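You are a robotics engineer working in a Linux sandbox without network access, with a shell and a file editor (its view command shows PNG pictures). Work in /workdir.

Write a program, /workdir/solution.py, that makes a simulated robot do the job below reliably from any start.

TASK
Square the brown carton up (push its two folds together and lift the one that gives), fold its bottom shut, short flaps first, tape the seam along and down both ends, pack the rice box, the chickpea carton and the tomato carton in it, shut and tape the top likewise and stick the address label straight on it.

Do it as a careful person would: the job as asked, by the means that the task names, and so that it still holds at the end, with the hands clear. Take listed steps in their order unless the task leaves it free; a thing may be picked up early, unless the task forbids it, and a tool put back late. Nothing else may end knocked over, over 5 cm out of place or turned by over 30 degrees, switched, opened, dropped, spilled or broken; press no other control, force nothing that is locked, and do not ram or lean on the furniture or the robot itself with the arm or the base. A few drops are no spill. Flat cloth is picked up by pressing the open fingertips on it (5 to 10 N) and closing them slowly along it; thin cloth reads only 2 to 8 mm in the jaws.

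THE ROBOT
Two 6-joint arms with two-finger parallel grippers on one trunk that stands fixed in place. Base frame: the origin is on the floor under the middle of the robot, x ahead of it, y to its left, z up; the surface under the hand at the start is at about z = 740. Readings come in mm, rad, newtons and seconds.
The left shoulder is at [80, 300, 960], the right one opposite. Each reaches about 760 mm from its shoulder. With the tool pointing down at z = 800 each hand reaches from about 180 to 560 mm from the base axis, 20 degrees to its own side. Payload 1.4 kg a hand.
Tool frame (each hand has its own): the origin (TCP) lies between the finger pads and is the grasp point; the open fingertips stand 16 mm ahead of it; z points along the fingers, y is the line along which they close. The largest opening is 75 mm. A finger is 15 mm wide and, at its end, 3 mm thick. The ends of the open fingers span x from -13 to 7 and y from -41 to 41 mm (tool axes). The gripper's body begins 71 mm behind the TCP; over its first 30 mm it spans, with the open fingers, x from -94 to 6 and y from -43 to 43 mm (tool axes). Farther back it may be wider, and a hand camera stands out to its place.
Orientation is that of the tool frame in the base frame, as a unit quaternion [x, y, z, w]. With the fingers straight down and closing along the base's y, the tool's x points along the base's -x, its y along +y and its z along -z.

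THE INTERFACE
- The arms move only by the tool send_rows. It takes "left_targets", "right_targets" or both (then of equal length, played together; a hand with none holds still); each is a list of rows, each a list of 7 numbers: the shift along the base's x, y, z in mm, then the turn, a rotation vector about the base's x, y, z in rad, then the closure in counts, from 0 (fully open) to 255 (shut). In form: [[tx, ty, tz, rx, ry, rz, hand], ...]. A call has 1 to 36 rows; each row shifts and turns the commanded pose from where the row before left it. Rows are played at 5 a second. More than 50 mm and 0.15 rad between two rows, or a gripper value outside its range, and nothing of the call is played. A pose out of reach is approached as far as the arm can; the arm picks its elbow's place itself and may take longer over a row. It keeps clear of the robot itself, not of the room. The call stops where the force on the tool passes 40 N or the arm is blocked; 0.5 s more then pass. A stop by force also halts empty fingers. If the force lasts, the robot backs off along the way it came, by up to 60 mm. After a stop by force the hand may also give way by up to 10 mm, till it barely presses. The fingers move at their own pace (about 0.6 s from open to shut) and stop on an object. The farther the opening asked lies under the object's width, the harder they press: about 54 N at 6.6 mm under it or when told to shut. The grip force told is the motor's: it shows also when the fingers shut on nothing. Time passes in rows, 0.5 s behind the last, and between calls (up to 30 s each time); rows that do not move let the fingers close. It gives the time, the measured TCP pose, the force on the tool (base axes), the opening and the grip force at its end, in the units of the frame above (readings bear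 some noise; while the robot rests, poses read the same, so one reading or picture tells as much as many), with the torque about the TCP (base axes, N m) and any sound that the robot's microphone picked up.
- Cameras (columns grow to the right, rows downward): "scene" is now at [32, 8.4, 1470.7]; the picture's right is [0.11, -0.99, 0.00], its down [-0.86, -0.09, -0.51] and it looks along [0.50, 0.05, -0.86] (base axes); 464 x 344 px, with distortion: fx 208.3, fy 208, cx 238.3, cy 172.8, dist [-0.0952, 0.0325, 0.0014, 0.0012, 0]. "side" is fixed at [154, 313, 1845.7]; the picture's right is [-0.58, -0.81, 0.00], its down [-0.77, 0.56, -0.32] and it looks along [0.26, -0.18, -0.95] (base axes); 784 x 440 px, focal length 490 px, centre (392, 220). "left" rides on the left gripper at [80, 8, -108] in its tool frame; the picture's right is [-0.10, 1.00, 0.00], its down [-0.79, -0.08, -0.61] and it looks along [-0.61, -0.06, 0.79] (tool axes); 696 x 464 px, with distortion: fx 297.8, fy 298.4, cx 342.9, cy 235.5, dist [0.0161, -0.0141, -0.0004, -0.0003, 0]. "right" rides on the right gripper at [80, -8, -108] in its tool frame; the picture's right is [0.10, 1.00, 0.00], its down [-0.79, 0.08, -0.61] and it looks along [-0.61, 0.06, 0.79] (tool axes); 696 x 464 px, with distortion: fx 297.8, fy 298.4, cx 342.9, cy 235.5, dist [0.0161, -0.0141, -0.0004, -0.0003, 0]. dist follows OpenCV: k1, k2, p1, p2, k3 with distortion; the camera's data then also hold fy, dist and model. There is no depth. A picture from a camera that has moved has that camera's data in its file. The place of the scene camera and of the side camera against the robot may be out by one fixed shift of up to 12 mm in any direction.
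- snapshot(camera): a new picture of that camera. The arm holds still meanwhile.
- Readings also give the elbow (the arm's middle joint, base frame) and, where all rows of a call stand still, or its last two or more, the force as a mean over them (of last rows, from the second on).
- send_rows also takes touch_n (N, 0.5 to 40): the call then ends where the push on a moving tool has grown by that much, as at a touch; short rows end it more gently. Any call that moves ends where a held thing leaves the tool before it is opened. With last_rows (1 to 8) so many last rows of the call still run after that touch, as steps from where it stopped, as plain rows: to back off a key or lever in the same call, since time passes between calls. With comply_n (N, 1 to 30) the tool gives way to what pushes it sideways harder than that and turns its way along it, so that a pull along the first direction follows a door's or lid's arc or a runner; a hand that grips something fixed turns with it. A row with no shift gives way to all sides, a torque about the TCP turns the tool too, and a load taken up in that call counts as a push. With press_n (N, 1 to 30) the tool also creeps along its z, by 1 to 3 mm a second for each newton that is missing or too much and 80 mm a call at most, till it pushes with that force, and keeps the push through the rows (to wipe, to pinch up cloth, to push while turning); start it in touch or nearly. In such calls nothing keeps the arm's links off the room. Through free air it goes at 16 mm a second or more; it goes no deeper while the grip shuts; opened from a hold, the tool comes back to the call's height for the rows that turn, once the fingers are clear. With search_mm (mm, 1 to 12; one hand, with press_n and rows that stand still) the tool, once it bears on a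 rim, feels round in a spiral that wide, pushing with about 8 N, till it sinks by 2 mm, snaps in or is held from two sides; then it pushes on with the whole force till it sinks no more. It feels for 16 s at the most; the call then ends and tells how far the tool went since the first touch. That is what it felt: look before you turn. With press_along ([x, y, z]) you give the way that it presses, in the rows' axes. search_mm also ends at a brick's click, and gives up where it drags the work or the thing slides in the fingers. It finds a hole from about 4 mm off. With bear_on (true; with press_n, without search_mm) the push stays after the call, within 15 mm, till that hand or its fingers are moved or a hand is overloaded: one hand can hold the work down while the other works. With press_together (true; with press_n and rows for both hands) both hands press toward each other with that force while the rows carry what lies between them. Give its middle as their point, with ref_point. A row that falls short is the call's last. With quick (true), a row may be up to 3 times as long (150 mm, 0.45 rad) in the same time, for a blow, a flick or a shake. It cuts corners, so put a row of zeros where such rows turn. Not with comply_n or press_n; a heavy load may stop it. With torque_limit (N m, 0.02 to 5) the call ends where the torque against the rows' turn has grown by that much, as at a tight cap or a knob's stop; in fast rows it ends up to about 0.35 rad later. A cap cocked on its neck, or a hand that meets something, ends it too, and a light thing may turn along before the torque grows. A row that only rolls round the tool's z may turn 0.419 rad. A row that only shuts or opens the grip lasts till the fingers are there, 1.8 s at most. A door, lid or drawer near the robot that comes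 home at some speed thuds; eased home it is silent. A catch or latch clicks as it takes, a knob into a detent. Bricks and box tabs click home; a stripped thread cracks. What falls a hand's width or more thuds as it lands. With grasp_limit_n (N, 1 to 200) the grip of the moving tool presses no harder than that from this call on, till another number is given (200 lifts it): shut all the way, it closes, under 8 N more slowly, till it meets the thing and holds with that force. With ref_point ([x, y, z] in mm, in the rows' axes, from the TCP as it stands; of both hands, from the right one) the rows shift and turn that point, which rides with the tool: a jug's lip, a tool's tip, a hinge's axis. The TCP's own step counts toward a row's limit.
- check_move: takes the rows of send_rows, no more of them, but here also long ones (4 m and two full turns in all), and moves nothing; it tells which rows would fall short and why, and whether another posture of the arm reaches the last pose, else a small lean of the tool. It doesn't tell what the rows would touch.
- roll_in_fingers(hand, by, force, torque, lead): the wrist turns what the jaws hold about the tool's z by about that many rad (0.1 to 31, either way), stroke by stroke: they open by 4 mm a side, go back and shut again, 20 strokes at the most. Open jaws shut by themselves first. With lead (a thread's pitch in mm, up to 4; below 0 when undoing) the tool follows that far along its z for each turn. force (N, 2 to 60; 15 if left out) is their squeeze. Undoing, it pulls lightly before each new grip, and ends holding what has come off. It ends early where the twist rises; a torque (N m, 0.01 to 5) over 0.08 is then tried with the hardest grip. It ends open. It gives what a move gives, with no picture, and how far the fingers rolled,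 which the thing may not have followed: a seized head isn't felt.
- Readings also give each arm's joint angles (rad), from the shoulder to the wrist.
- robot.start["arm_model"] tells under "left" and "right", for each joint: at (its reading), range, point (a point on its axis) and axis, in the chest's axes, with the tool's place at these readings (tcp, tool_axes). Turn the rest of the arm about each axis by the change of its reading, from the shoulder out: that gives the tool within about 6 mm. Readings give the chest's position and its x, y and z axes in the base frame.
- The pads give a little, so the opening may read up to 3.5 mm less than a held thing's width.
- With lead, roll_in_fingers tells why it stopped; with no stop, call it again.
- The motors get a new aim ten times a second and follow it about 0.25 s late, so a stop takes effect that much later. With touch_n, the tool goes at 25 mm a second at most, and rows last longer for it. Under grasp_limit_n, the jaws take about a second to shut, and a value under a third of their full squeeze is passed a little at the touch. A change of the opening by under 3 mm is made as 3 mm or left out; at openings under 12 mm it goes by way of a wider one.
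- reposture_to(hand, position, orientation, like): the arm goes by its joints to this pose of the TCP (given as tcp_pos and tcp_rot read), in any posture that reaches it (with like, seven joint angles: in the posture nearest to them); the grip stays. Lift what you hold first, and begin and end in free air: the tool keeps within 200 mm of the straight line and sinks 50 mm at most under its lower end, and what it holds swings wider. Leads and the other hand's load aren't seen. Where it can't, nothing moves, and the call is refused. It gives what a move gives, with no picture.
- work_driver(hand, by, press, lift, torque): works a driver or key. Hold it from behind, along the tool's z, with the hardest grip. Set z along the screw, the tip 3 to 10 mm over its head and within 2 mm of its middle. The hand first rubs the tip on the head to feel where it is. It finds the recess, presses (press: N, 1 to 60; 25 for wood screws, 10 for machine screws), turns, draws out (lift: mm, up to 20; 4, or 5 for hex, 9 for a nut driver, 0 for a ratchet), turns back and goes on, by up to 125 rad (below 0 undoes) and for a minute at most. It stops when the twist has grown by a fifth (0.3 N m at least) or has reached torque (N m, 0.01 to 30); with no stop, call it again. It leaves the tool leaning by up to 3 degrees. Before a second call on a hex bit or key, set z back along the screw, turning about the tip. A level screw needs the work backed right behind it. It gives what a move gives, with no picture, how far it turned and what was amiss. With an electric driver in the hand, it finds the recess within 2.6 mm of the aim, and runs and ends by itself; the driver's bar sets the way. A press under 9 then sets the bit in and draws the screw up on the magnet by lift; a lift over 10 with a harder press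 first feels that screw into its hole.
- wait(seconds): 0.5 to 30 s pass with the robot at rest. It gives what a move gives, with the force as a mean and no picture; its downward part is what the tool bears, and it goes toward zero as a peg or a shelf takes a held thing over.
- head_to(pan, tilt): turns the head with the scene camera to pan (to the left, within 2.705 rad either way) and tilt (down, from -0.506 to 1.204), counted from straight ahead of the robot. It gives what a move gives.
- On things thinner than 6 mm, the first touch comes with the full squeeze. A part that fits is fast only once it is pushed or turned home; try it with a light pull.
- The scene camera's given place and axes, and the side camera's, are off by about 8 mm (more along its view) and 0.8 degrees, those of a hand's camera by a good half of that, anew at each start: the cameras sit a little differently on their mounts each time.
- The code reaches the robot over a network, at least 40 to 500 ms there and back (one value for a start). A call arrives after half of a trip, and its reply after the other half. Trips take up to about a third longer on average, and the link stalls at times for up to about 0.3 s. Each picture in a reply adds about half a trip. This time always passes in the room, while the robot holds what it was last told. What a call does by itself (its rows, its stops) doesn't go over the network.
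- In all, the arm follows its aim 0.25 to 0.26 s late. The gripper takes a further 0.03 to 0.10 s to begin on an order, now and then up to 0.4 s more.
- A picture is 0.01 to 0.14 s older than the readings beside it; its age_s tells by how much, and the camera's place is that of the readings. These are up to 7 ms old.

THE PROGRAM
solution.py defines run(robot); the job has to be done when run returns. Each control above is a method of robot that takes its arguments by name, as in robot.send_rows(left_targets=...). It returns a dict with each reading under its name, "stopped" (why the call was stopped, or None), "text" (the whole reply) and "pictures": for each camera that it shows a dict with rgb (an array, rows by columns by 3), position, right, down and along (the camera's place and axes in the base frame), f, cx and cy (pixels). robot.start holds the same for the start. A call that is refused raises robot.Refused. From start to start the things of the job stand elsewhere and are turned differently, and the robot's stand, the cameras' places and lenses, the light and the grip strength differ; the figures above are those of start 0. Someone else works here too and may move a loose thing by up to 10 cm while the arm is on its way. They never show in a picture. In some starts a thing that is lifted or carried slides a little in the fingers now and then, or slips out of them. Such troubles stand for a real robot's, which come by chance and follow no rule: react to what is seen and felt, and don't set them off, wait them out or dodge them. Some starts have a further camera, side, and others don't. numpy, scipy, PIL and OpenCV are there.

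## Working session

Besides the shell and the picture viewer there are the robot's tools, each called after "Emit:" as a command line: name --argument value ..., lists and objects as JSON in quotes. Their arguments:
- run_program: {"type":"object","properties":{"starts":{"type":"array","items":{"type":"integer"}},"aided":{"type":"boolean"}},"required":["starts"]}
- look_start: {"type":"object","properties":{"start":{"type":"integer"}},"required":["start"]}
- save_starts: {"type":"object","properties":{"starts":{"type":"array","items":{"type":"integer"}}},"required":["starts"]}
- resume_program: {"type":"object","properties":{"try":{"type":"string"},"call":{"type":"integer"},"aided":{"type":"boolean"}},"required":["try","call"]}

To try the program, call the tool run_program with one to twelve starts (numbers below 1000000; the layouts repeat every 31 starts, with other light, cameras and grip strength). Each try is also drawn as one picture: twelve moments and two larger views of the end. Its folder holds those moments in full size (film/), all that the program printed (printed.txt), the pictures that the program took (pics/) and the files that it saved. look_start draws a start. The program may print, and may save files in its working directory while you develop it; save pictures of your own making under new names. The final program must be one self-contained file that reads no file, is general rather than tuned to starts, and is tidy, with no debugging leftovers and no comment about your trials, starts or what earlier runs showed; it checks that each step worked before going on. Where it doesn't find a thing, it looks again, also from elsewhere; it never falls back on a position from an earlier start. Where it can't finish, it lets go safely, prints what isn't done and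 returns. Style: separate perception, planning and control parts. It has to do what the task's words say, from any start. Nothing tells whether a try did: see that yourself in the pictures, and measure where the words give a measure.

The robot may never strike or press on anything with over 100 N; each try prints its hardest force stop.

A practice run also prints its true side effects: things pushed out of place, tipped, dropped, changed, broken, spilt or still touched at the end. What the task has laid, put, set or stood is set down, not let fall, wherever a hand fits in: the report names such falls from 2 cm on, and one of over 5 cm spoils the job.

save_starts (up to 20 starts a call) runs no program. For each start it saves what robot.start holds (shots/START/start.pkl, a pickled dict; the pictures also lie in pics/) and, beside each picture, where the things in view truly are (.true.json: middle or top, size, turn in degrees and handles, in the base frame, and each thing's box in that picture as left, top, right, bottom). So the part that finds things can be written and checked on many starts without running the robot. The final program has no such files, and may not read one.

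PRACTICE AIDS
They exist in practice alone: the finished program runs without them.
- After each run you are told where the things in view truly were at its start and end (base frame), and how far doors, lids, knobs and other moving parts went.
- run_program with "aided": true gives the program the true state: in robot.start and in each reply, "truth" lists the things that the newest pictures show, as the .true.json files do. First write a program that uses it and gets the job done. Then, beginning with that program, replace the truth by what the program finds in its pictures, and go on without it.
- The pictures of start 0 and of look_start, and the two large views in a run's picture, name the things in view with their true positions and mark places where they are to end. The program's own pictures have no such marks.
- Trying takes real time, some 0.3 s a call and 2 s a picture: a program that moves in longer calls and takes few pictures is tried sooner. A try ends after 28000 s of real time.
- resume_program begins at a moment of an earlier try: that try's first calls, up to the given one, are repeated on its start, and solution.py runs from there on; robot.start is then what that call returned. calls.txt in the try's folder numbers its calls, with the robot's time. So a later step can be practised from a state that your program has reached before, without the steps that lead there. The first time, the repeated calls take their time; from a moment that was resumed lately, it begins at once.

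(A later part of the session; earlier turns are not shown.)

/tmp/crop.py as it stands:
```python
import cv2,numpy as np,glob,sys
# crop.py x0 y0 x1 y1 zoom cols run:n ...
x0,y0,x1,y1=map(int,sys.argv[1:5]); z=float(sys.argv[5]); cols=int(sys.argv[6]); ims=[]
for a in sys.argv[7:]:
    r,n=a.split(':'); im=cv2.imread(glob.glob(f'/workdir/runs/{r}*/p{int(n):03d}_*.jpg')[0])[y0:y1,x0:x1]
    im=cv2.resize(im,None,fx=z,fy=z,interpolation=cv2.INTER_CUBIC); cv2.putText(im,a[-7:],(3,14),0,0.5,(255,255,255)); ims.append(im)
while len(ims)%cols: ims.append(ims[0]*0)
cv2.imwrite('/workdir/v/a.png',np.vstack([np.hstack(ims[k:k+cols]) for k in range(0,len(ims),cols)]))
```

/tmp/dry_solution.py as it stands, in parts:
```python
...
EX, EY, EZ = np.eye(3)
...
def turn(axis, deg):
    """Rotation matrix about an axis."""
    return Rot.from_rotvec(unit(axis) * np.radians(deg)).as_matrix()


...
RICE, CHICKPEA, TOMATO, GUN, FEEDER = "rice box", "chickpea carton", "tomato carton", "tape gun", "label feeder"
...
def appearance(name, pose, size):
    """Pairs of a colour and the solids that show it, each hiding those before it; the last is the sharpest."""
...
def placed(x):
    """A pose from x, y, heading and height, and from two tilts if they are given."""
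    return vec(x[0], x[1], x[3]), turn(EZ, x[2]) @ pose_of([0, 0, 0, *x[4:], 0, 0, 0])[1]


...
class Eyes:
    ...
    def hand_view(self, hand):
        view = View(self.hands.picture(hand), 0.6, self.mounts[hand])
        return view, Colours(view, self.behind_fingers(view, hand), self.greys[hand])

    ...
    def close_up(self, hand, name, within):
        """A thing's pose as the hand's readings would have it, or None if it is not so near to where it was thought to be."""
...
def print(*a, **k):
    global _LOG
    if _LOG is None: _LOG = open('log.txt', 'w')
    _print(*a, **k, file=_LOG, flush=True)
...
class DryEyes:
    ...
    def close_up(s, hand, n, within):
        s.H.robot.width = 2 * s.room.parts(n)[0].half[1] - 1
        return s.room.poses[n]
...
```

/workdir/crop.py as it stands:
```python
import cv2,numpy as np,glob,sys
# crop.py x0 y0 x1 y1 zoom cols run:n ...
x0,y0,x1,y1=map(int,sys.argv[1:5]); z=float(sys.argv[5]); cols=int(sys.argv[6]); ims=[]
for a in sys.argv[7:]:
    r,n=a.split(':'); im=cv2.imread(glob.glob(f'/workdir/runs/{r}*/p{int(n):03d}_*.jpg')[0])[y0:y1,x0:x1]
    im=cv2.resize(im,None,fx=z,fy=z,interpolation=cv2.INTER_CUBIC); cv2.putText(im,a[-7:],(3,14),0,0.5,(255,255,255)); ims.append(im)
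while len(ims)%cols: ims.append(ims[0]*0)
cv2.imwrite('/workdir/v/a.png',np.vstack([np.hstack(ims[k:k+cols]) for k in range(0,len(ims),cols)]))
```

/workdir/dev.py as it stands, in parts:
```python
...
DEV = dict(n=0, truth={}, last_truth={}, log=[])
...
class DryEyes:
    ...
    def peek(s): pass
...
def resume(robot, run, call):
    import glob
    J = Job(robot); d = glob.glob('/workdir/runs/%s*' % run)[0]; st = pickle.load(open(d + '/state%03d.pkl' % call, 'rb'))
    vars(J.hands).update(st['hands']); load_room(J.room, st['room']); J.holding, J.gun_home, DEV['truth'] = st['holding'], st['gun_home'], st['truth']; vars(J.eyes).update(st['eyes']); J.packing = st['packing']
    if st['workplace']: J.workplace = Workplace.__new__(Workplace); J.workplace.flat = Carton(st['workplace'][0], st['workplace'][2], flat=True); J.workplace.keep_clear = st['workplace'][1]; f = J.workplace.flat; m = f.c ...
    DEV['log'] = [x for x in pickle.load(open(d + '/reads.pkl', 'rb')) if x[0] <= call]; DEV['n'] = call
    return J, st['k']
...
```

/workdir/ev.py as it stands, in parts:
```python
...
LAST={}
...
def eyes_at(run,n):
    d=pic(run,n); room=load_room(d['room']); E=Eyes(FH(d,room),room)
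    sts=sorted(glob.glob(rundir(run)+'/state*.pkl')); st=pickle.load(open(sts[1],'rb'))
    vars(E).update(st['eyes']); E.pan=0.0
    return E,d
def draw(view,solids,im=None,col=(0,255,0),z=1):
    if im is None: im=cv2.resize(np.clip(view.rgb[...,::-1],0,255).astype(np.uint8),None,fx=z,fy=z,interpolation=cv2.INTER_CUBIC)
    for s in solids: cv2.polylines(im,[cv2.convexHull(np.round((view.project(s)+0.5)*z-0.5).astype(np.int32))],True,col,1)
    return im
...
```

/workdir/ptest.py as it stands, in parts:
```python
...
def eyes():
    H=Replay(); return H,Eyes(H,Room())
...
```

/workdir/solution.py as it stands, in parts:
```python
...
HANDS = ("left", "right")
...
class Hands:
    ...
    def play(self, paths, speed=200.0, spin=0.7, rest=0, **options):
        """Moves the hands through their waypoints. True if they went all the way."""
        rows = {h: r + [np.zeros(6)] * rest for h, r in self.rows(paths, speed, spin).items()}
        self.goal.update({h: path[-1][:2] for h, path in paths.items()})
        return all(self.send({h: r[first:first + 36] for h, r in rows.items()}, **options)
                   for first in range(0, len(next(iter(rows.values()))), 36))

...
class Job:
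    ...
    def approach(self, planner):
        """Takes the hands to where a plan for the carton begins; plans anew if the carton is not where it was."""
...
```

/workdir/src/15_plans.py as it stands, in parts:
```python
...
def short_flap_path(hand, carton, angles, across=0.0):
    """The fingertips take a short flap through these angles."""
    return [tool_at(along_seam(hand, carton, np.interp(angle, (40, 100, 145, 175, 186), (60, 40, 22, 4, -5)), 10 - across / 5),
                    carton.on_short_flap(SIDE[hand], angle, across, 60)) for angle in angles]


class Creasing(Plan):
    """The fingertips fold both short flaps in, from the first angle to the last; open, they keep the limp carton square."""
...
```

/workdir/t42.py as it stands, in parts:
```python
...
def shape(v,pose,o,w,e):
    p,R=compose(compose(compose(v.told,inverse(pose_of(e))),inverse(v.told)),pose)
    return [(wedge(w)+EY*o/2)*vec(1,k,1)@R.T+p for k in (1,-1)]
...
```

View /workdir/v/a.png

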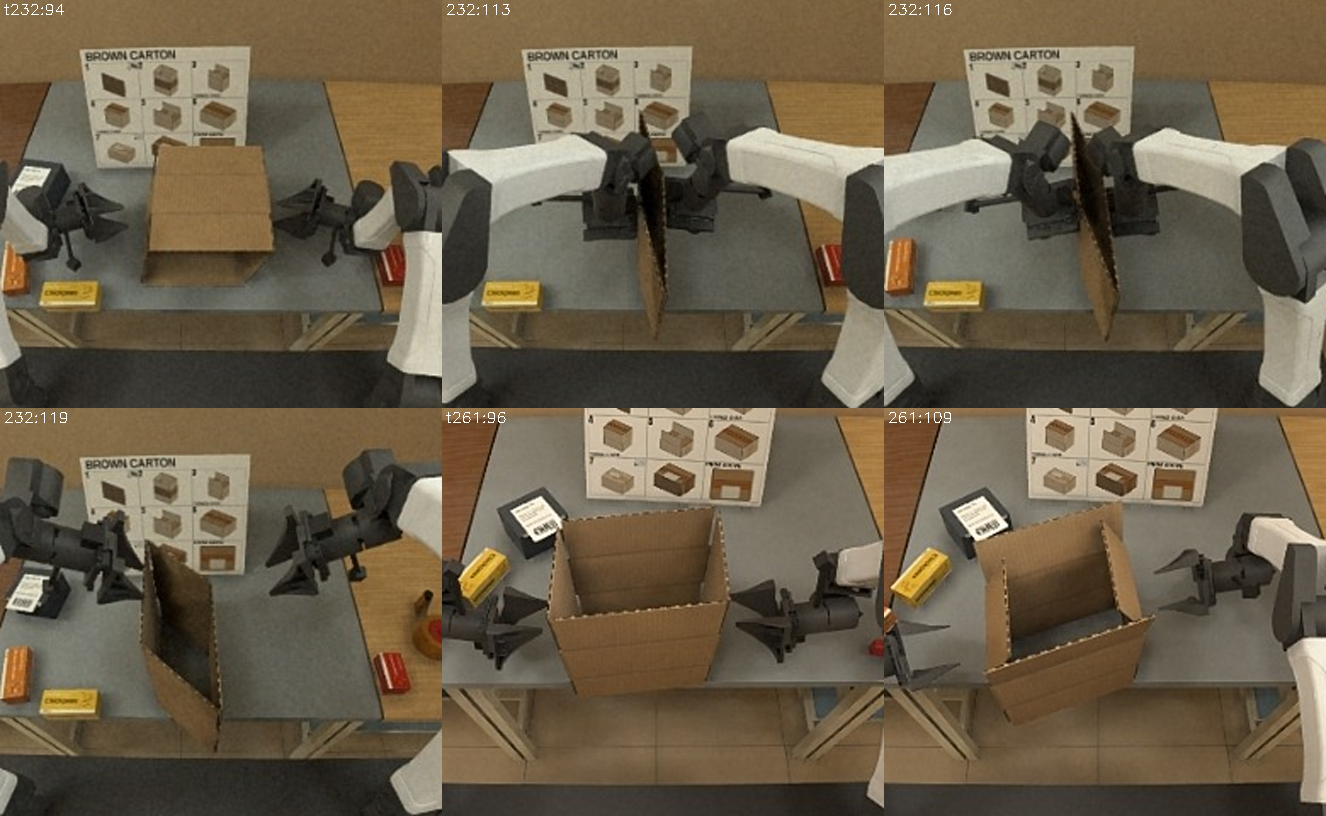

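```bash
cd /workdir && sed -n '/^ 3[3-9] /,/^ 45 /p' runs/088_start231/log.txt | cut -c1-200 | head -24; awk '/^ *22[0-9] t/,/^ *245 /' runs/088_start234/log.txt | grep -v "roller" | cut -c1-250 | tail -32; ls runs/088_start231/*right.jpg
```

```text
 33 t 79.2 | r [135 -565 990] e[0.8 -0.8 0.3] r[0 0 0] F[1 -1 1] o74.8 
 34 picture scene
   saw toma [ 403 -501    7] [0.78, 0.51] ERR [ 1.1  5.1 -0. ] 4
    plan Parking 1.0
 35 t 89.6 | r [426 -279 841] e[-1.1 1.2 0.9] r[0 1 0] F[-1 1 0] o59.9 
 36 picture right
   saw tape [ 562 -282   -6] [0.57, 0.95] ERR [  7.1  -5.  -25.2] -2
 37 t 92.3 | r [453 -287 789] e[-1. -0.4 -0.4] r[0 0 0] F[-2 0 -1] o59.9 
 38 picture right
   saw tape [ 567 -282   -6] [0.73, 0.93] ERR [ 11.9  -5.3 -21.5] -2
 39 t 95.3 | r [484 -290 748] e[0. 0. 0.] r[0 0 0] F[-1 0 2] o59.9 stopped in row 5 (right hand): FORCE 40 N
 40 t 97.2 | r [484 -290 748] e[-0.1 -0.9 0.1] r[0 0 0] F[-2 1 2] o74.8 
 41 t 98.5 | r [485 -291 820] e[-0.8 -0.3 -0.8] r[0 0 0] F[-2 0 0] o74.8 
!!! Failure('the tape gun is not in the fingers as it should be')
 42 t100.2 | r [475 -290 871] e[0.3 -0.5 -0.9] r[0 0 0] F[1 0 0] o74.8 
 43 t104.6 | r [135 -565 990] e[0.2 0.2 1.1] r[0 0 0] F[0 0 -1] o74.8 
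 44 picture scene
   C=0 tip 0 [456.2 101.7] 94.3   (4527 0.81 0.81)  
    plan Workplace 0.58
   workplace [380. -25.  90.]
    plan Parking 1.0
 45 t123.9 | r [426 -279 841] e[-1.7 0.4 0.7] r[0 0 0] F[0 0 0] o59.9 
220 t512.5 | r [452 199 982] e[-1.6 -2.2 2.5] r[-12  1 -1] F[-1 -3 4] o21.8 
221 t514.5 | r [450 223 1007] e[-1.9 1.2 -7.7] r[1 1 -1] F[-2 -3 -4] o21.8 
222 t516.2 | r [450 221 987] e[-1.  0.8 -8.9] r[1 0 -1] F[-2 -5 -4] o21.8 
223 t517.4 | r [450 221 987] e[-1.  0.5 -11. ] r[2 1 0] F[2 3 -6] o21.8 
224 t518.8 | l [463 -77 866] e[42. -51.6 67.1] r[-13 -15 -4] F[0 -2 18] o0.0 | r [451 206 986] e[-1.8  0.5 -10.7] r[1 1 0] F[1 3 -5] o21.8 
225 t520.4 | r [452 191 984] e[-0.7 11.5 -7.7] r[5 0 3] F[-1 2 -3] o21.8 heard: rip
226 t521.8 | r [452 183 984] e[-1.6 17. -7.7] r[6 0 5] F[0 8 -4] o21.8 
227 picture scene
   peek [-4.6  1. ] 0.0 tilt 90 bbf=90 btf=1 bw=92 fbf=90 ftf=0 lbf=95 ltf=3 lw=87 rbf=98
228 t524.1 | r [453 173 970] e[-1.2 20.2 -6.9] r[7 0 6] F[0 8 -3] o21.8 heard: rip
229 t525.3 | r [453 173 967] e[-0.9 19.7 -4.6] r[7 0 6] F[-1 7 -2] o21.8 
230 picture scene
   peek [-4.6  0.8] 0.0 tilt 90 bbf=90 btf=1 bw=92 fbf=90 ftf=0 lbf=95 ltf=3 lw=87 rbf=98
231 t527.5 | l [463 -91 871] e[40.6 -41.  62.2] r[-11 -14 -2] F[-2 1 18] o0.0 | r [452 202 974] e[-0.2 0.4 -8.5] r[2 1 0] F[-1 -4 -3] o21.8 
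232 t530.1 | l [505 -133 984] e[0.1 -0.2 -1. ] r[0 0 0] F[-1 1 0] o0.0 
233 t537.2 | l [135 565 990] e[-0.1 0.1 0.7] r[0 0 0] F[-1 2 1] o0.0 
234 t539.8 | r [455 143 1123] e[0. 0. 0.] r[0 0 0] F[-1 -1 1] o0.0 heard: snap, thud, thud ; stopped in row 9 (right hand): the held thing left the tool; the commanded pose is now the measured one
!!! Dropped('the right hand lost what it held')
235 t541.2 | r [435 142 1158] e[0.7 -0.1 -1.4] r[0 0 0] F[1 1 0] o0.0 heard: thud, thud
236 t549.0 | r [135 -565 990] e[-0.8 -0.9 1. ] r[0 0 0] F[0 1 -1] o0.0 
238 picture scene
   saw tape [ 533 -227  -32] [0.08, -0.0] 
240 picture scene
   saw tape [ 564 -214 -104] [0.08, -0.0] 
242 picture scene
   saw tape [ 622 -491   76] [0.3, 0.0] 
244 picture scene
   C=0 tip 90 [ 464.8 -292.2] 96.5   (6338 0.87 0.89) ERR [-1.3 -7.7] -0.5 miss 1 fbf=90 ftf=0
    plan Carrying -0.33
!!! Failure('no way found for carrying')
245 picture scene
runs/088_start231/p002_right.jpg
runs/088_start231/p022_right.jpg
runs/088_start231/p024_right.jpg
runs/088_start231/p036_right.jpg
runs/088_start231/p038_right.jpg
runs/088_start231/p046_right.jpg
runs/088_start231/p048_right.jpg
runs/088_start231/p057_right.jpg
runs/088_start231/p059_right.jpg
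```

```bash
cd /workdir && python3 - <<'E'
exec(open('/workdir/ev.py').read())
ims=[]
for n in (36,38):
    E,d=eyes_at('088_start231',n); E.close_up('right',GUN,50); x=LAST['x']; print(x,LAST['a'])
    view,col=E.hand_view('right'); T=d['truth']['red tape gun']; print(T['centre'],T['yaw'],T.get('handles'))
    im=draw(view,[s for _,ss in appearance(GUN,placed(x),None) for s in ss],z=1.2)
    im=draw(view,[s for _,ss in appearance(GUN,(np.array(T['centre']),turn(EZ,T['yaw'])),None) for s in ss],im,(255,0,0),z=1.2)
    ims.append(im[::-1,::-1])
import glob
a=np.hstack(ims); f=cv2.imread(sorted(glob.glob('/workdir/runs/088_start234/film/*'))[-1]); f=cv2.resize(f,None,fx=a.shape[1]/f.shape[1]*0.6,fy=a.shape[1]/f.shape[1]*0.6); g=np.zeros((f.shape[0],a.shape[1],3),np.uint8); g[:,:f.shape[1]]=f
cv2.imwrite('/workdir/v/a.png',np.vstack([a,g]))
E
grep -h "saw tape" runs/08[18]_*/log.txt | grep ERR | grep -v -- "-0\. \]" | sed -E 's/.*\] \[([0-9.]+), ([0-9.]+)\] ERR/\1 \2/' | tr -s ' ' | tr '\n' ';' | cut -c1-2500
```

```text
[ 562.1 -282.    -6.1  743.8    0.6    1.5] [0.5740374326705933, 0.9519230769230769]
[555.0, -277.0, 769.0] -4.0 [[460.0, -287.0, 769.0]]
[ 566.9 -282.3   -6.2  747.5    0.9    1.6] [0.7284623384475708, 0.9322033898305084]
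[555.0, -277.0, 769.0] -4.0 [[460.0, -287.0, 769.0]]
0.78 0.9 [ 3. -6.7 -13.9] -5;0.84 0.84 [ 6. -7.4 -13.2] -4;0.72 0.91 [11.6 -3.5 1. ] -1;0.71 0.89 [ 9.9 -3.2 0.7] -1;0.84 0.91 [ 6.2 1.8 -9.7] 0;0.7 0.93 [ 7.4 2.5 -9.6] 0;0.71 0.94 [ 2.4 -4.5 -20.2] -2;0.78 0.92 [ 7.3 -5.5 -18.2] -2;0.74 0.92 [ 9.8 5.1 -2.7] 1;0.68 0.87 [ 8.1 3.4 -2.4] 0;0.7 0.93 [11.4 -9.5 0.4] -2;0.69 0.88 [10.3 -8.2 -0.6] -2;0.72 0.88 [ 7.2 5.8 -3. ] 3;0.66 0.83 [ 6.6 5. -3.2] 3;0.74 0.91 [ 8.4 0.3 -13. ] -2;0.69 0.87 [ 11.2 0.4 -12.2] -2;0.71 0.91 [10.1 -5.6 2.7] 1;0.65 0.89 [ 7.3 -6.5 1.3] 1;0.84 0.92 [ -0.6 -3.5 -11.7] 0;0.78 0.9 [ 2.2 -4.6 -11. ] 0;0.68 0.91 [ 9.5 -7.7 -0.8] -2;0.69 0.87 [ 9. -6.8 -1.8] -2;0.6 0.93 [ 7.2 -10.4 5.8] -3;0.69 0.94 [ 6. -12. 6.] -3;0.79 0.89 [ 3.1 -5.7 -14. ] -4;0.85 0.85 [ 6. -7.6 -13.3] -4;0.8 0.87 [-9.4 -1.6 -8. ] -4;0.79 0.87 [-8.2 -3.9 -9.9] -4;0.66 0.94 [ 9.4 -2.4 3. ] 0;0.71 0.89 [10.1 -3.1 0.7] -1;0.84 0.91 [ -1.9 -13.2 7.2] -1;0.72 0.81 [ -3.9 -12. 2.7] 0;0.85 0.93 [ -2.8 -13. 7.1] -1;0.71 0.91 [ -4.1 -12.5 4.5] -1;0.74 0.94 [ 4.1 -10.7 -2.1] 0;0.79 0.9 [ -0.8 -13.7 0.7] -1;0.82 0.92 [ 7.2 1.2 -10.7] 0;0.83 0.87 [ 8.9 2. -10.1] 0;0.84 0.85 [2.1 4.7 0.4] 0;0.72 0.9 [4.1 4.2 2. ] 0;0.77 0.92 [2.3 3.5 2.6] -1;0.73 0.92 [2.2 2.6 2. ] -1;0.73 0.91 [ 7.1 10.5 -4.6] 0;0.87 0.85 [ 7.2 7.7 -4.2] 0;0.57 0.95 [ 7.1 -5. -25.2] -2;0.73 0.93 [ 11.9 -5.3 -21.5] -2;0.55 0.95 [ 7.5 -5.7 -25.6] -2;0.74 0.92 [ 11.6 -5.3 -21.3] -2;0.57 0.95 [ 7.7 -5.5 -25.2] -1;0.81 0.92 [ 12. -6.2 -21.3] -1;0.72 0.92 [ 9.4 5.6 -2.8] 1;0.7 0.86 [ 8.3 3.8 -2.2] 1;0.73 0.94 [11.6 -8.3 0.3] -1;0.7 0.88 [10.3 -8.2 -0.6] -2;0.83 0.92 [ -1.1 -15.9 4. ] -1;0.61 0.82 [ -2.9 -16. 0.3] 0;0.83 0.93 [ 7.5 -11.4 -2. ] -1;0.8 0.95 [ 9.4 -9.7 -1.6] -2;0.83 0.89 [ -2.3 -14.1 0.8] -1;0.8 0.85 [ -2.1 -15. -1.1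] -1;0.74 0.93 [ 8.6 -6.1 -2.7] -1;0.75 0.92 [ 9.3 -4.4 -2.6] -1;0.84 0.9 [ -0.7 -13.3 1.2] -1;0.66 0.79 [ -0.5 -13.3 -1.5] -1;0.74 0.9 [ 1.9 -11. -1.6] -1;0.81 0.9 [ 2.3 -11.4 -1.2] -1;0.71 0.89 [ 7. 5.7 -3.1] 3;0.69 0.81 [ 6.6 5.6 -3. ] 3;0.62 0.85 [-2.3 3.1 7.3] 3;0.57 0.91 [-3.4 0.9 8.8] 2;0.76 0.92 [ 9.2 -0.8 -13.5] -2;0.83 0.85 [ 11.9 0.4 -12.1] -2;0.73 0.91 [4.7 0.4 3.2] -2;0.57 0.9 [ 6.6 -0.7 5.1] -2;0.73 0.91 [ 4.8 -0.2 2.6] -2;0.58 0.89 [ 7.2 -0.9 5.1] -3;0.77 0.93 [ 8.8 4.7 -1. ] -2;0.8 0.9 [11.2 5. -2.7] -2;0.7 0.9 [10.1 -5.9 2.7] 1;0.71 0.91 [ 7.3 -6.9 1.3] 1;0.69 0.89 [ -4.5 -10.1 4.5] 2;0.61 0.8 [-7. -9.8 2.5] 2;0.74 0.86 [ -4.1 -10.1 5. ] 2;0.66 0.89 [ -4.4 -10.6 5. ] 1;0.83 0.92 [ 2.8 -12.3 -2.6] 2;0.81 0.92 [ -2. -15. 0.4] 1
```

View /workdir/v/a.png

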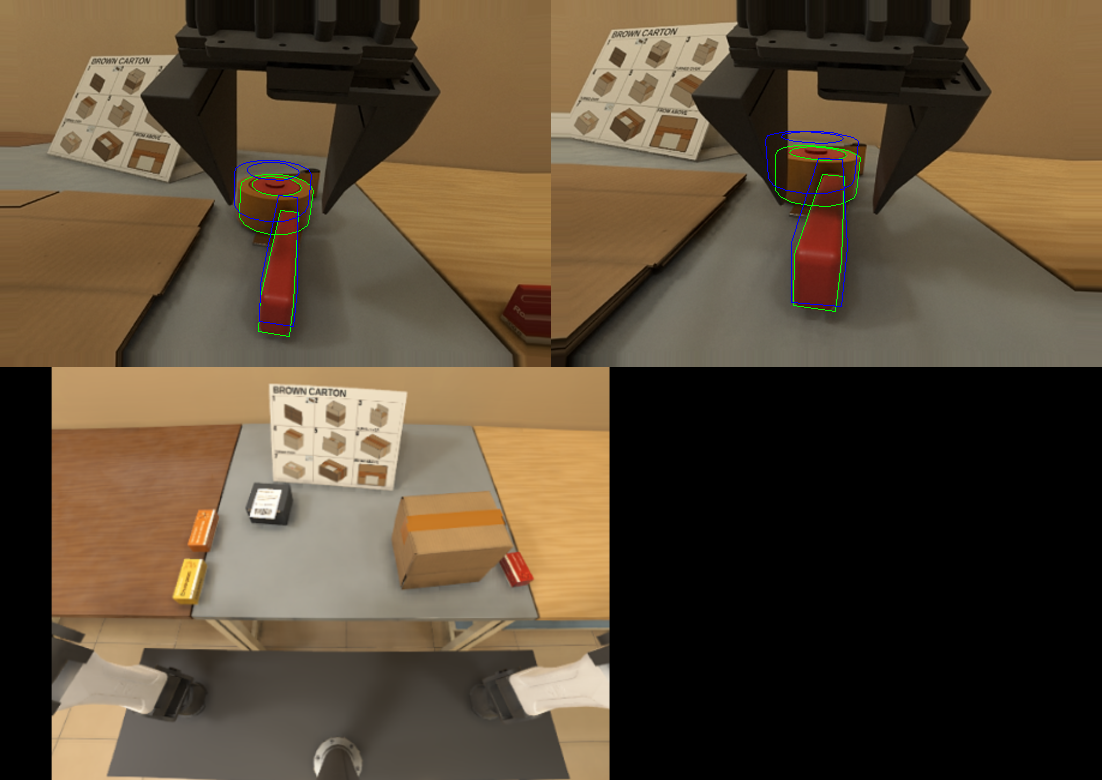

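```bash
cd /workdir && sed -n 60,101p src/15_plans.py; cat > e_y.py <<'E'
def exp(robot):
    J,k=resume(robot,'088_start232',105); H,room=J.hands,J.room
    angles_=np.linspace(-22,152,11)
    paths=J.approach(lambda: Creasing(room, angles_)).paths
    for a in (-12,-4,3,10,17,25,35,50):
        H.play({h: short_flap_path(h, room.carton, [a]) for h in HANDS}, speed=80)
        J.eyes.peek(); T=DEV['last_truth']
        print('      ',a,[T[n].get('centre') for n in ('brown carton','brown carton back wall','brown carton left wall','brown carton right wall') if n in T], T['brown carton'].get('yaw'))
E
cat src/*.py dev.py e_y.py > solution.py
```

```text
# ---- things in one hand

def grasp_from_above(point, lean, yaw=0):
    """A tool pose in a lying thing's frame that closes across the thing's y; with no yaw the camera is towards -x."""
    return np.array(point, float), turn(EZ, yaw) @ turn(EY, -lean) @ frame(-EZ, EY)


TAPING_GRASP = grasp_from_above((-45, -17, -5), 0, 180)


def grasps_of(room, name):
    if name == GUN:
        return [grasp_from_above((-80, -17, -3), lean) for lean in (10, 20, 30, 0)] + [TAPING_GRASP]
    return [grasp_from_above((0, 0, room.sizes[name][2] / 2 - 12), lean, yaw) for lean in (5, 15, 25, 35) for yaw in (0, 180)]


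def grasp_fitness(room, name, pose, grasp):
    tool = compose(pose, grasp)
    others = room.boxes(name, "table") if room.carton_in_way else room.boxes(name, "table", "carton")
    return fitness(HAND_FOR[name], [tool, raised(tool, 60), drawn_back(tool, 60)], 75, others)


def best_fitness(room, name, pose, grasps):
    return max(grasp_fitness(room, name, pose, grasp) for grasp in grasps)


class Taking(Plan):
    def __init__(self, room, name, grasp):
        self.grasp, self.fit = grasp, grasp_fitness(room, name, room.poses[name], grasp)


class Moving(Plan):
    """A grasp that serves both where a thing is and where it is to go."""

    def __init__(self, room, name, place):
        self.place = place
        self.grasp = self.choose(grasps_of(room, name), lambda g: min(
            grasp_fitness(room, name, pose, g) for pose in (room.poses[name], place)))


def working_grasps(room, name):
```

Emit:
resume_program --try "088_start232" --call 105 --aided true

```text
start 232: the program ran to its end; ended at 282 s after 21 calls; force stops 0; side effects: kit carton left bottom is still touched; kit carton right bottom is still touched; picture: runs/089_start232/film.png
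truly, at the start (base frame, mm): rice box middle [374.0, 452.0, 760.0], turned -170.0 degrees; brown carton inside top [474.0, 171.0, 828.0], turned -82.0 degrees; chickpea carton middle [414.0, 358.0, 761.0], turned -6.0 degrees; tomato carton middle [511.0, -324.0, 759.0], turned -173.0 degrees; address label middle [584.0, 454.0, 815.0], turned -101.0 degrees; brown carton back bottom flap middle [450.0, -4.0, 752.0], turned to 0.0 degrees (shut 90.0, open 0.0); brown carton right bottom flap middle [459.0, -38.0, 745.0], turned to -0.0 degrees (shut 90.0, open 0.0); brown carton left bottom flap middle [424.0, 199.0, 749.0], turned to 0.0 degrees (shut 90.0, open 0.0); brown carton front bottom flap middle [425.0, 164.0, 742.0], turned to 0.0 degrees (shut 90.0, open 0.0); brown carton back wall middle [543.0, 10.0, 752.0], turned to 178.0 degrees (shut 90.0, open 0.0); brown carton left wall middle [513.0, 213.0, 749.0], turned to 2.0 degrees (shut 90.0, open 0.0); red tape gun middle [522.0, -190.0, 769.0], turned 8.0 degrees; brown carton left top flap middle [602.0, 226.0, 749.0], turned to 0.0 degrees (shut 90.0, open 0.0); brown carton back top flap middle [636.0, 24.0, 752.0], turned to 0.0 degrees (shut 90.0, open 0.0); brown carton front top flap middle [611.0, 192.0, 742.0], turned to 0.0 degrees (shut 90.0, open 0.0); label feeder middle [610.0, 450.0, 777.0], turned -101.0 degrees
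truly, at the end (base frame, mm): brown carton middle [339.0, -5.0, 876.0], turned -82.0 degrees; rice box middle [374.0, 452.0, 760.0], turned -170.0 degrees; brown carton inside top [425.0, 6.0, 921.0], turned -82.0 degrees; chickpea carton middle [300.0, 302.0, 761.0], turned -89.0 degrees; tomato carton middle [386.0, -447.0, 759.0], turned -179.0 degrees; address label middle [584.0, 454.0, 815.0], turned -101.0 degrees; brown carton right bottom flap middle [440.0, -85.0, 947.0], turned to 56.7 degrees (shut 90.0, open 0.0); brown carton left bottom flap middle [411.0, 85.0, 948.0], turned to 55.3 degrees (shut 90.0, open 0.0); brown carton right wall middle [442.0, -121.0, 876.0], turned to 85.4 degrees (shut 90.0, open 0.0); brown carton left wall middle [409.0, 120.0, 876.0], turned to 85.4 degrees (shut 90.0, open 0.0); brown carton front bottom flap middle [337.0, -6.0, 970.0], turned to -2.9 degrees (shut 90.0, open 0.0); brown carton back bottom flap middle [515.0, 5.0, 970.0], turned to -3.2 degrees (shut 90.0, open 0.0); brown carton back wall middle [512.0, 5.0, 876.0], turned to 94.6 degrees (shut 90.0, open 0.0); brown carton left top flap middle [409.0, 120.0, 787.0], turned to 0.0 degrees (shut 90.0, open 0.0); brown carton back top flap middle [511.0, 4.0, 783.0], turned to 1.3 degrees (shut 90.0, open 0.0); brown carton front top flap middle [338.0, -6.0, 783.0], turned to -0.6 degrees (shut 90.0, open 0.0)
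truly, parts that move: brown carton back bottom flap turns from 90 (shut) to 0 (open) degrees: 0 at the start, -3.2 to 0 on the way, -3.2 at the end; brown carton right bottom flap turns from 90 (shut) to 0 (open) degrees: -0 at the start, -0 to 56.7 on the way, 56.7 at the end; brown carton left bottom flap turns from 90 (shut) to 0 (open) degrees: 0 at the start, 0 to 55.3 on the way, 55.3 at the end; brown carton front bottom flap turns from 90 (shut) to 0 (open) degrees: 0 at the start, -2.9 to 0.1 on the way, -2.9 at the end; brown carton back wall turns from 90 (shut) to 0 (open) degrees: 178 at the start, 45 to 178 on the way, 94.6 at the end; brown carton left wall turns from 90 (shut) to 0 (open) degrees: 2 at the start, 2 to 135 on the way, 85.4 at the end; brown carton left top flap turns from 90 (shut) to 0 (open) degrees: 0 at the start, 0 to 0 on the way, 0 at the end; brown carton back top flap turns from 90 (shut) to 0 (open) degrees: 0 at the start, 0 to 1.4 on the way, 1.3 at the end
```

```bash
cd /workdir; grep -v picture runs/089_start232/log.txt | cut -c1-220 | tail -27; python3 crop.py 130 90 370 230 3 2 088_start232:110 089_start232:110 088_start261:100 088_start228:$(grep -A6 "MARK.*step 4" runs/088_start228/log.txt | grep picture | head -1 | cut -c1-3 | tr -d ' ')
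```

```text
108 t267.1 | r [437 -170 976] e[0.6 0.4 -1.3] r[0 0 0] F[-2 1 0] o53.7 
109 t268.4 | r [435 -156 987] e[0.5 0. -1.5] r[0 0 0] F[1 -1 0] o53.7 
   moved=False tip 90 [427.3  -0. ] 94.1 skew 4  (5064 0.76 0.85) (5064 0.76 0.85) ERR [1.8 0.5] 1.7 miss 4 bbf=0 btf=1 bw=94 fbf=0 ftf=0 lbf=0 ltf=0 lw=85 rbf=0 rw=85
111 t270.2 | l [416 145 990] e[0.1 0.4 -0.7] r[0 0 0] F[-1 0 -1] o54.6 | r [434 -146 990] e[-0.7 0.1 0.8] r[0 0 0] F[3 -1 0] o53.7 
   peek [-0.2 -1.4] -1.1 tilt 90 bbf=0 btf=1 bw=94 fbf=0 ftf=0 lbf=0 ltf=0 lw=85 rbf=0 rw=85
       -12 [[339.0, 0.0, 876.0], [512.0, -1.0, 876.0], [418.0, 121.0, 876.0], [434.0, -122.0, 876.0]] -86.0
113 t271.8 | l [417 137 991] e[-0.2 2.1 -0.8] r[0 0 0] F[1 2 0] o54.6 | r [434 -138 991] e[0.1 -1.1 0.7] r[0 0 0] F[1 -1 0] o53.7 
   peek [-0.2 -1.5] 0.1 tilt 90 bbf=0 btf=1 bw=94 fbf=0 ftf=0 lbf=1 ltf=0 lw=85 rbf=1 rw=85
       -4 [[339.0, -2.0, 876.0], [512.0, 1.0, 876.0], [415.0, 121.0, 876.0], [436.0, -122.0, 876.0]] -85.0
115 t273.4 | l [417 130 991] e[0.9 3.3 -1.8] r[1 0 1] F[0 2 -1] o54.6 | r [433 -130 991] e[0.9 -2.1 -0.5] r[0 0 0] F[1 -2 1] o53.7 
   peek [-0.3 -1.5] 2.7 tilt 90 bbf=0 btf=1 bw=94 fbf=0 ftf=0 lbf=6 ltf=0 lw=85 rbf=5 rw=85
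       3 [[339.0, -6.0, 876.0], [512.0, 5.0, 876.0], [409.0, 120.0, 876.0], [442.0, -121.0, 876.0]] -82.0
117 t275.0 | l [418 122 990] e[0.6 5.4 -3.4] r[1 0 1] F[0 4 1] o54.6 | r [433 -123 990] e[2. -4.7 -2.2] r[-1 0 0] F[0 -3 1] o53.7 
   peek [-0.3 -1.5] 2.7 tilt 90 bbf=0 btf=1 bw=94 fbf=0 ftf=0 lbf=11 ltf=0 lw=85 rbf=10 rw=85
       10 [[339.0, -6.0, 876.0], [512.0, 5.0, 876.0], [409.0, 120.0, 876.0], [442.0, -121.0, 876.0]] -82.0
119 t276.6 | l [418 115 989] e[1.9 6.7 -3. ] r[2 0 1] F[0 5 2] o54.6 | r [432 -116 989] e[2. -5.6 -2.5] r[-2 -1 0] F[1 -6 2] o53.7 
   peek [-0.3 -1.5] 2.8 tilt 90 bbf=0 btf=1 bw=94 fbf=0 ftf=0 lbf=17 ltf=0 lw=85 rbf=17 rw=85
       17 [[339.0, -6.0, 876.0], [512.0, 5.0, 876.0], [409.0, 120.0, 876.0], [442.0, -121.0, 876.0]] -82.0
121 t278.2 | l [419 108 986] e[1.2 6.1 -3. ] r[2 -1 1] F[0 5 2] o54.6 | r [432 -108 986] e[1.8 -5.1 -1.9] r[-1 -1 0] F[2 -5 3] o53.7 
   peek [ 0.1 -1.7] 2.7 tilt 90 bbf=0 btf=1 bw=94 fbf=0 ftf=0 lbf=27 ltf=0 lw=85 rbf=26
       25 [[339.0, -5.0, 876.0], [512.0, 5.0, 876.0], [409.0, 120.0, 876.0]] -82.0
123 t279.8 | l [419 98 980] e[1.2 6.5 -3.1] r[1 0 1] F[-1 6 3] o54.6 | r [431 -99 980] e[1.8 -5. -1.8] r[-1 -1 -1] F[2 -7 2] o53.7 
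   peek [ 0.1 -1.7] 2.7 tilt 90 bbf=0 btf=1 bw=94 fbf=0 ftf=0 lbf=37 ltf=0 lw=85 rbf=39
       35 [[339.0, -5.0, 876.0], [512.0, 5.0, 876.0], [409.0, 120.0, 876.0]] -82.0
125 t281.7 | l [420 86 971] e[1.  7.8 -3.2] r[2 0 1] F[-3 8 4] o54.6 | r [430 -87 971] e[1.7 -7. -0.2] r[-2 -1 -1] F[1 -8 4] o53.7 
   peek [ 0.1 -1.7] 2.7 tilt 90 bbf=-3 btf=1 bw=94 fbf=-2 ftf=0 lbf=55 ltf=0 lw=85 rbf=56
       50 [[339.0, -5.0, 876.0], [512.0, 5.0, 876.0], [409.0, 120.0, 876.0]] -82.0
```

View /workdir/v/a.png

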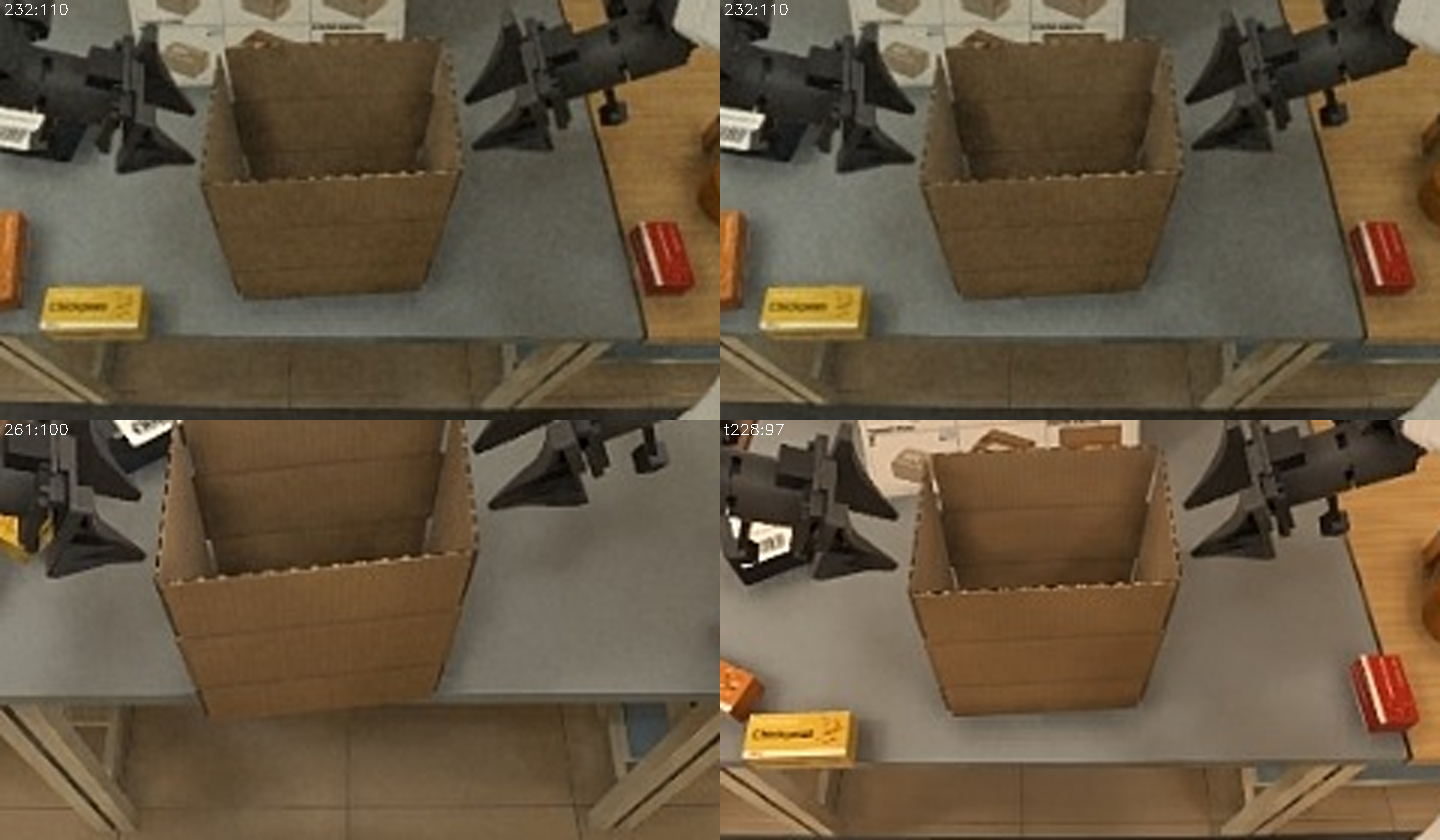

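```bash
cd /workdir && cat > e_y.py <<'E'
def exp(robot):
    J,k=resume(robot,'088_start232',105); H,room=J.hands,J.room
    angles_=np.linspace(-22,152,11)
    paths=J.approach(lambda: Creasing(room, angles_)).paths
    for a,b in ((0,3),(3,4),(4,6)):
        H.play({h: paths[h][a:b] for h in HANDS}, speed=80)
        J.eyes.peek(); T=DEV['last_truth']
        print('      ',angles_[b-1],[T[n].get('centre') for n in ('brown carton','brown carton back wall','brown carton left wall','brown carton right wall') if n in T], T['brown carton'].get('yaw'))
E
cat src/*.py dev.py e_y.py > solution.py
```

```text
(no output)
```

Emit:
resume_program --try "088_start232" --call 105 --aided true

```text
start 232: the program ran to its end; ended at 276 s after 11 calls; force stops 0; side effects: kit carton front bottom is still touched; kit carton left bottom is still touched; picture: runs/090_start232/film.png
truly, at the start (base frame, mm): rice box middle [374.0, 452.0, 760.0], turned -170.0 degrees; brown carton inside top [474.0, 171.0, 828.0], turned -82.0 degrees; chickpea carton middle [414.0, 358.0, 761.0], turned -6.0 degrees; tomato carton middle [511.0, -324.0, 759.0], turned -173.0 degrees; address label middle [584.0, 454.0, 815.0], turned -101.0 degrees; brown carton back bottom flap middle [450.0, -4.0, 752.0], turned to 0.0 degrees (shut 90.0, open 0.0); brown carton right bottom flap middle [459.0, -38.0, 745.0], turned to -0.0 degrees (shut 90.0, open 0.0); brown carton left bottom flap middle [424.0, 199.0, 749.0], turned to 0.0 degrees (shut 90.0, open 0.0); brown carton front bottom flap middle [425.0, 164.0, 742.0], turned to 0.0 degrees (shut 90.0, open 0.0); brown carton back wall middle [543.0, 10.0, 752.0], turned to 178.0 degrees (shut 90.0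, open 0.0); brown carton left wall middle [513.0, 213.0, 749.0], turned to 2.0 degrees (shut 90.0, open 0.0); red tape gun middle [522.0, -190.0, 769.0], turned 8.0 degrees; brown carton left top flap middle [602.0, 226.0, 749.0], turned to 0.0 degrees (shut 90.0, open 0.0); brown carton back top flap middle [636.0, 24.0, 752.0], turned to 0.0 degrees (shut 90.0, open 0.0); brown carton front top flap middle [611.0, 192.0, 742.0], turned to 0.0 degrees (shut 90.0, open 0.0); label feeder middle [610.0, 450.0, 777.0], turned -101.0 degrees
truly, at the end (base frame, mm): brown carton middle [344.0, -31.0, 877.0], turned -16.0 degrees; rice box middle [374.0, 452.0, 760.0], turned -170.0 degrees; brown carton inside top [368.0, 52.0, 921.0], turned -16.0 degrees; chickpea carton middle [300.0, 302.0, 761.0], turned -89.0 degrees; tomato carton middle [386.0, -447.0, 759.0], turned -179.0 degrees; address label middle [584.0, 454.0, 815.0], turned -101.0 degrees; brown carton front bottom flap middle [343.0, -32.0, 970.0], turned to -0.8 degrees (shut 90.0, open 0.0); brown carton back bottom flap middle [506.0, 26.0, 971.0], turned to -1.3 degrees (shut 90.0, open 0.0); brown carton left bottom flap middle [309.0, 31.0, 966.0], turned to 1.5 degrees (shut 90.0, open 0.0); brown carton right bottom flap middle [540.0, -38.0, 967.0], turned to 1.4 degrees (shut 90.0, open 0.0); brown carton back wall middle [506.0, 25.0, 877.0], turned to 145.7 degrees (shut 90.0, open 0.0); brown carton right wall middle [541.0, -39.0, 877.0], turned to 34.3 degrees (shut 90.0, open 0.0); brown carton left wall middle [309.0, 32.0, 876.0], turned to 34.3 degrees (shut 90.0, open 0.0); brown carton front top flap middle [344.0, -32.0, 783.0], turned to -0.5 degrees (shut 90.0, open 0.0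); brown carton right top flap middle [541.0, -39.0, 787.0], turned to -0.0 degrees (shut 90.0, open 0.0); brown carton back top flap middle [506.0, 25.0, 783.0], turned to 0.1 degrees (shut 90.0, open 0.0)
truly, parts that move: brown carton back bottom flap turns from 90 (shut) to 0 (open) degrees: 0 at the start, -1.4 to 0 on the way, -1.3 at the end; brown carton right bottom flap turns from 90 (shut) to 0 (open) degrees: -0 at the start, -0 to 3.9 on the way, 1.4 at the end; brown carton left bottom flap turns from 90 (shut) to 0 (open) degrees: 0 at the start, 0 to 3.7 on the way, 1.5 at the end; brown carton front bottom flap turns from 90 (shut) to 0 (open) degrees: 0 at the start, -1.1 to 0.1 on the way, -0.8 at the end; brown carton back wall turns from 90 (shut) to 0 (open) degrees: 178 at the start, 94.2 to 178 on the way, 145.7 at the end; brown carton left wall turns from 90 (shut) to 0 (open) degrees: 2 at the start, 2 to 85.8 on the way, 34.3 at the end; brown carton left top flap turns from 90 (shut) to 0 (open) degrees: 0 at the start, 0 to 0 on the way, 0 at the end; brown carton back top flap turns from 90 (shut) to 0 (open) degrees: 0 at the start, -0.4 to 1.4 on the way, 0.1 at the end
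```

```bash
cd /workdir && grep -v picture runs/090_start232/log.txt | cut -c1-220 | tail -9; for d in runs/088_* runs/087_*; do echo -n "${d:5:3}${d: -3} "; awk '/MARK.*step 4/,/MARK.*step 5/' $d/log.txt | grep -E "moved=|peek" | head -2 | sed -E 's/\([0-9 .-]+\)//g; s/(b|f|l|r)tf=-?[0-9]+ ?//g; s/ +/ /g; s/ moved=False tip 90//; s/ bbf=0.*lw=/ lw=/; s/(rw|bw)=[0-9]+//g; s/miss [0-9]+//' | tr '\n' '|' | cut -c1-170; echo; done
```

```text
111 t270.9 | l [418 120 990] e[2.  1.9 -1.1] r[1 0 0] F[2 2 1] o54.6 | r [433 -120 990] e[0.1 -3. -2. ] r[-1 -1 0] F[1 0 0] o53.7 
   peek [ -6.9 -20.8] 18.2 tilt 90 bbf=0 btf=1 bw=117 fbf=-1 lbf=3 ltf=0 lw=62 rbf=3 rtf=0 rw=62
       12.799999999999997 [[319.0, -8.0, 876.0], [492.0, 1.0, 876.0], [345.0, 102.0, 876.0], [466.0, -109.0, 876.0]] -60.0
113 t272.7 | l [419 103 983] e[0.4 1.5 1.3] r[0 0 0] F[0 1 0] o54.6 | r [432 -103 983] e[1.1 -0.8 -0.1] r[0 -1 0] F[2 -1 1] o53.7 
   peek [ -8.9 -23. ] 31.1 tilt 90 bbf=0 btf=1 bw=132 fbf=0 lbf=3 ltf=0 lw=47 rbf=3 rtf=0 rw=47
       30.199999999999996 [[316.0, -12.0, 876.0], [488.0, 5.0, 876.0], [313.0, 80.0, 876.0], [490.0, -86.0, 876.0]] -43.0
115 t274.9 | l [420 77 958] e[1.3 -1.8 3.6] r[-1 -1 0] F[-1 0 0] o54.6 | r [430 -78 958] e[-0.3 -0.7 0.7] r[0 0 0] F[1 -1 1] o53.7 
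   peek [-1.2 -1. ] 51.2 tilt 90 bbf=-1 btf=0 bw=145 fbf=0 ftf=0 lbf=1 lw=34 rbf=1 rtf=0 rw=34
       65.0 [[344.0, -31.0, 877.0], [506.0, 25.0, 877.0], [309.0, 32.0, 876.0], [541.0, -39.0, 877.0]] -16.0
088227  [374.1 4. ] 86.8 skew -3 ERR [ 5.1 -1. ] -1.6  lw=93 rbf=0 | peek [ 5. -5.] -0.1 tilt 90 lw=90 rbf=145 |

088228  [437.4 2.3] 93.2 skew 1 ERR [3. 0.8] 1.2  lw=86 rbf=0 | peek [ 5.3 -4. ] 2.7 tilt 90 bbf=-1  fbf=-1 lbf=172 lw=87 |

088229  [438.4 0.2] 89.3 skew 0 ERR [7. 3.1] 0.3  lw=90 rbf=0 | peek [ 6.9 -4.7] 0.2 tilt 90 lw=89 rbf=152 |

088231 
088232  [427.2 -0.1] 94.1 skew 4 ERR [1.7 0.4] 1.7  lw=85 rbf=0 | peek [ 1.4 -17.1] 61.5 tilt 89 lw=12 rbf=1 |

088233  [426.8 -12.2] 90.3 skew 11 ERR [ 1.3 -11.8] 0.2  lw=88 rbf=0 | peek [ 7.3 -0.3] 2.1 tilt 90 lw=89 rbf=158 |

088234  [437.2 7.7] 89.2 skew -1 ERR [2.2 2.7] -0.4  lw=90 rbf=0 | peek [ 6. -1.2] -0.5 tilt 90 lw=87 rbf=154 |

088236  [434.8 3. ] 84.2 skew -5 ERR [3.8 1. ] -2.1  lw=94 rbf=0 | peek [ 8.6 -3.1] -1.5 tilt 90 lw=87 rbf=152 |

088237  [450. 0.9] 91.2 skew 0 ERR [1.7 2.6] 0.6  lw=88 rbf=0 | peek [ 5. -1.9] 0.2 tilt 90 lw=89 rbf=160 |

088249  [393.1 0.3] 85.1 skew -6 ERR [ 3.2 -2.6] -2.1  lw=94 rbf=0 | peek [ 5.8 -3.3] -0.3 tilt 90 lw=87 rbf=145 |

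088255  [443.6 -4.6] 91.2 skew 1 ERR [2.8 0.4] 1.0  lw=88 rbf=0 | peek [ 4.4 -0.7] 0.8 tilt 90 lw=89 rbf=156|

088261  [446.4 1.3] 99.2 skew 8 ERR [-0.9 4.4] 4.3  lw=83 rbf=0 | moved=True tip 90 [439.9 19.2] 114.2 skew 17 ERR [20.4 -6.3] 7.9  bbf=-12  fbf=-12 lbf=29 lw=77 rbf=31 |

087228  [438.3 2. ] 93.0 skew 1 ERR [2.9 0.4] 1.1  lw=87 rbf=0 | peek [ 4.4 -2.8] 2.1 tilt 90 bbf=-1  fbf=-1 lbf=172 lw=88 rbf=158 |
```

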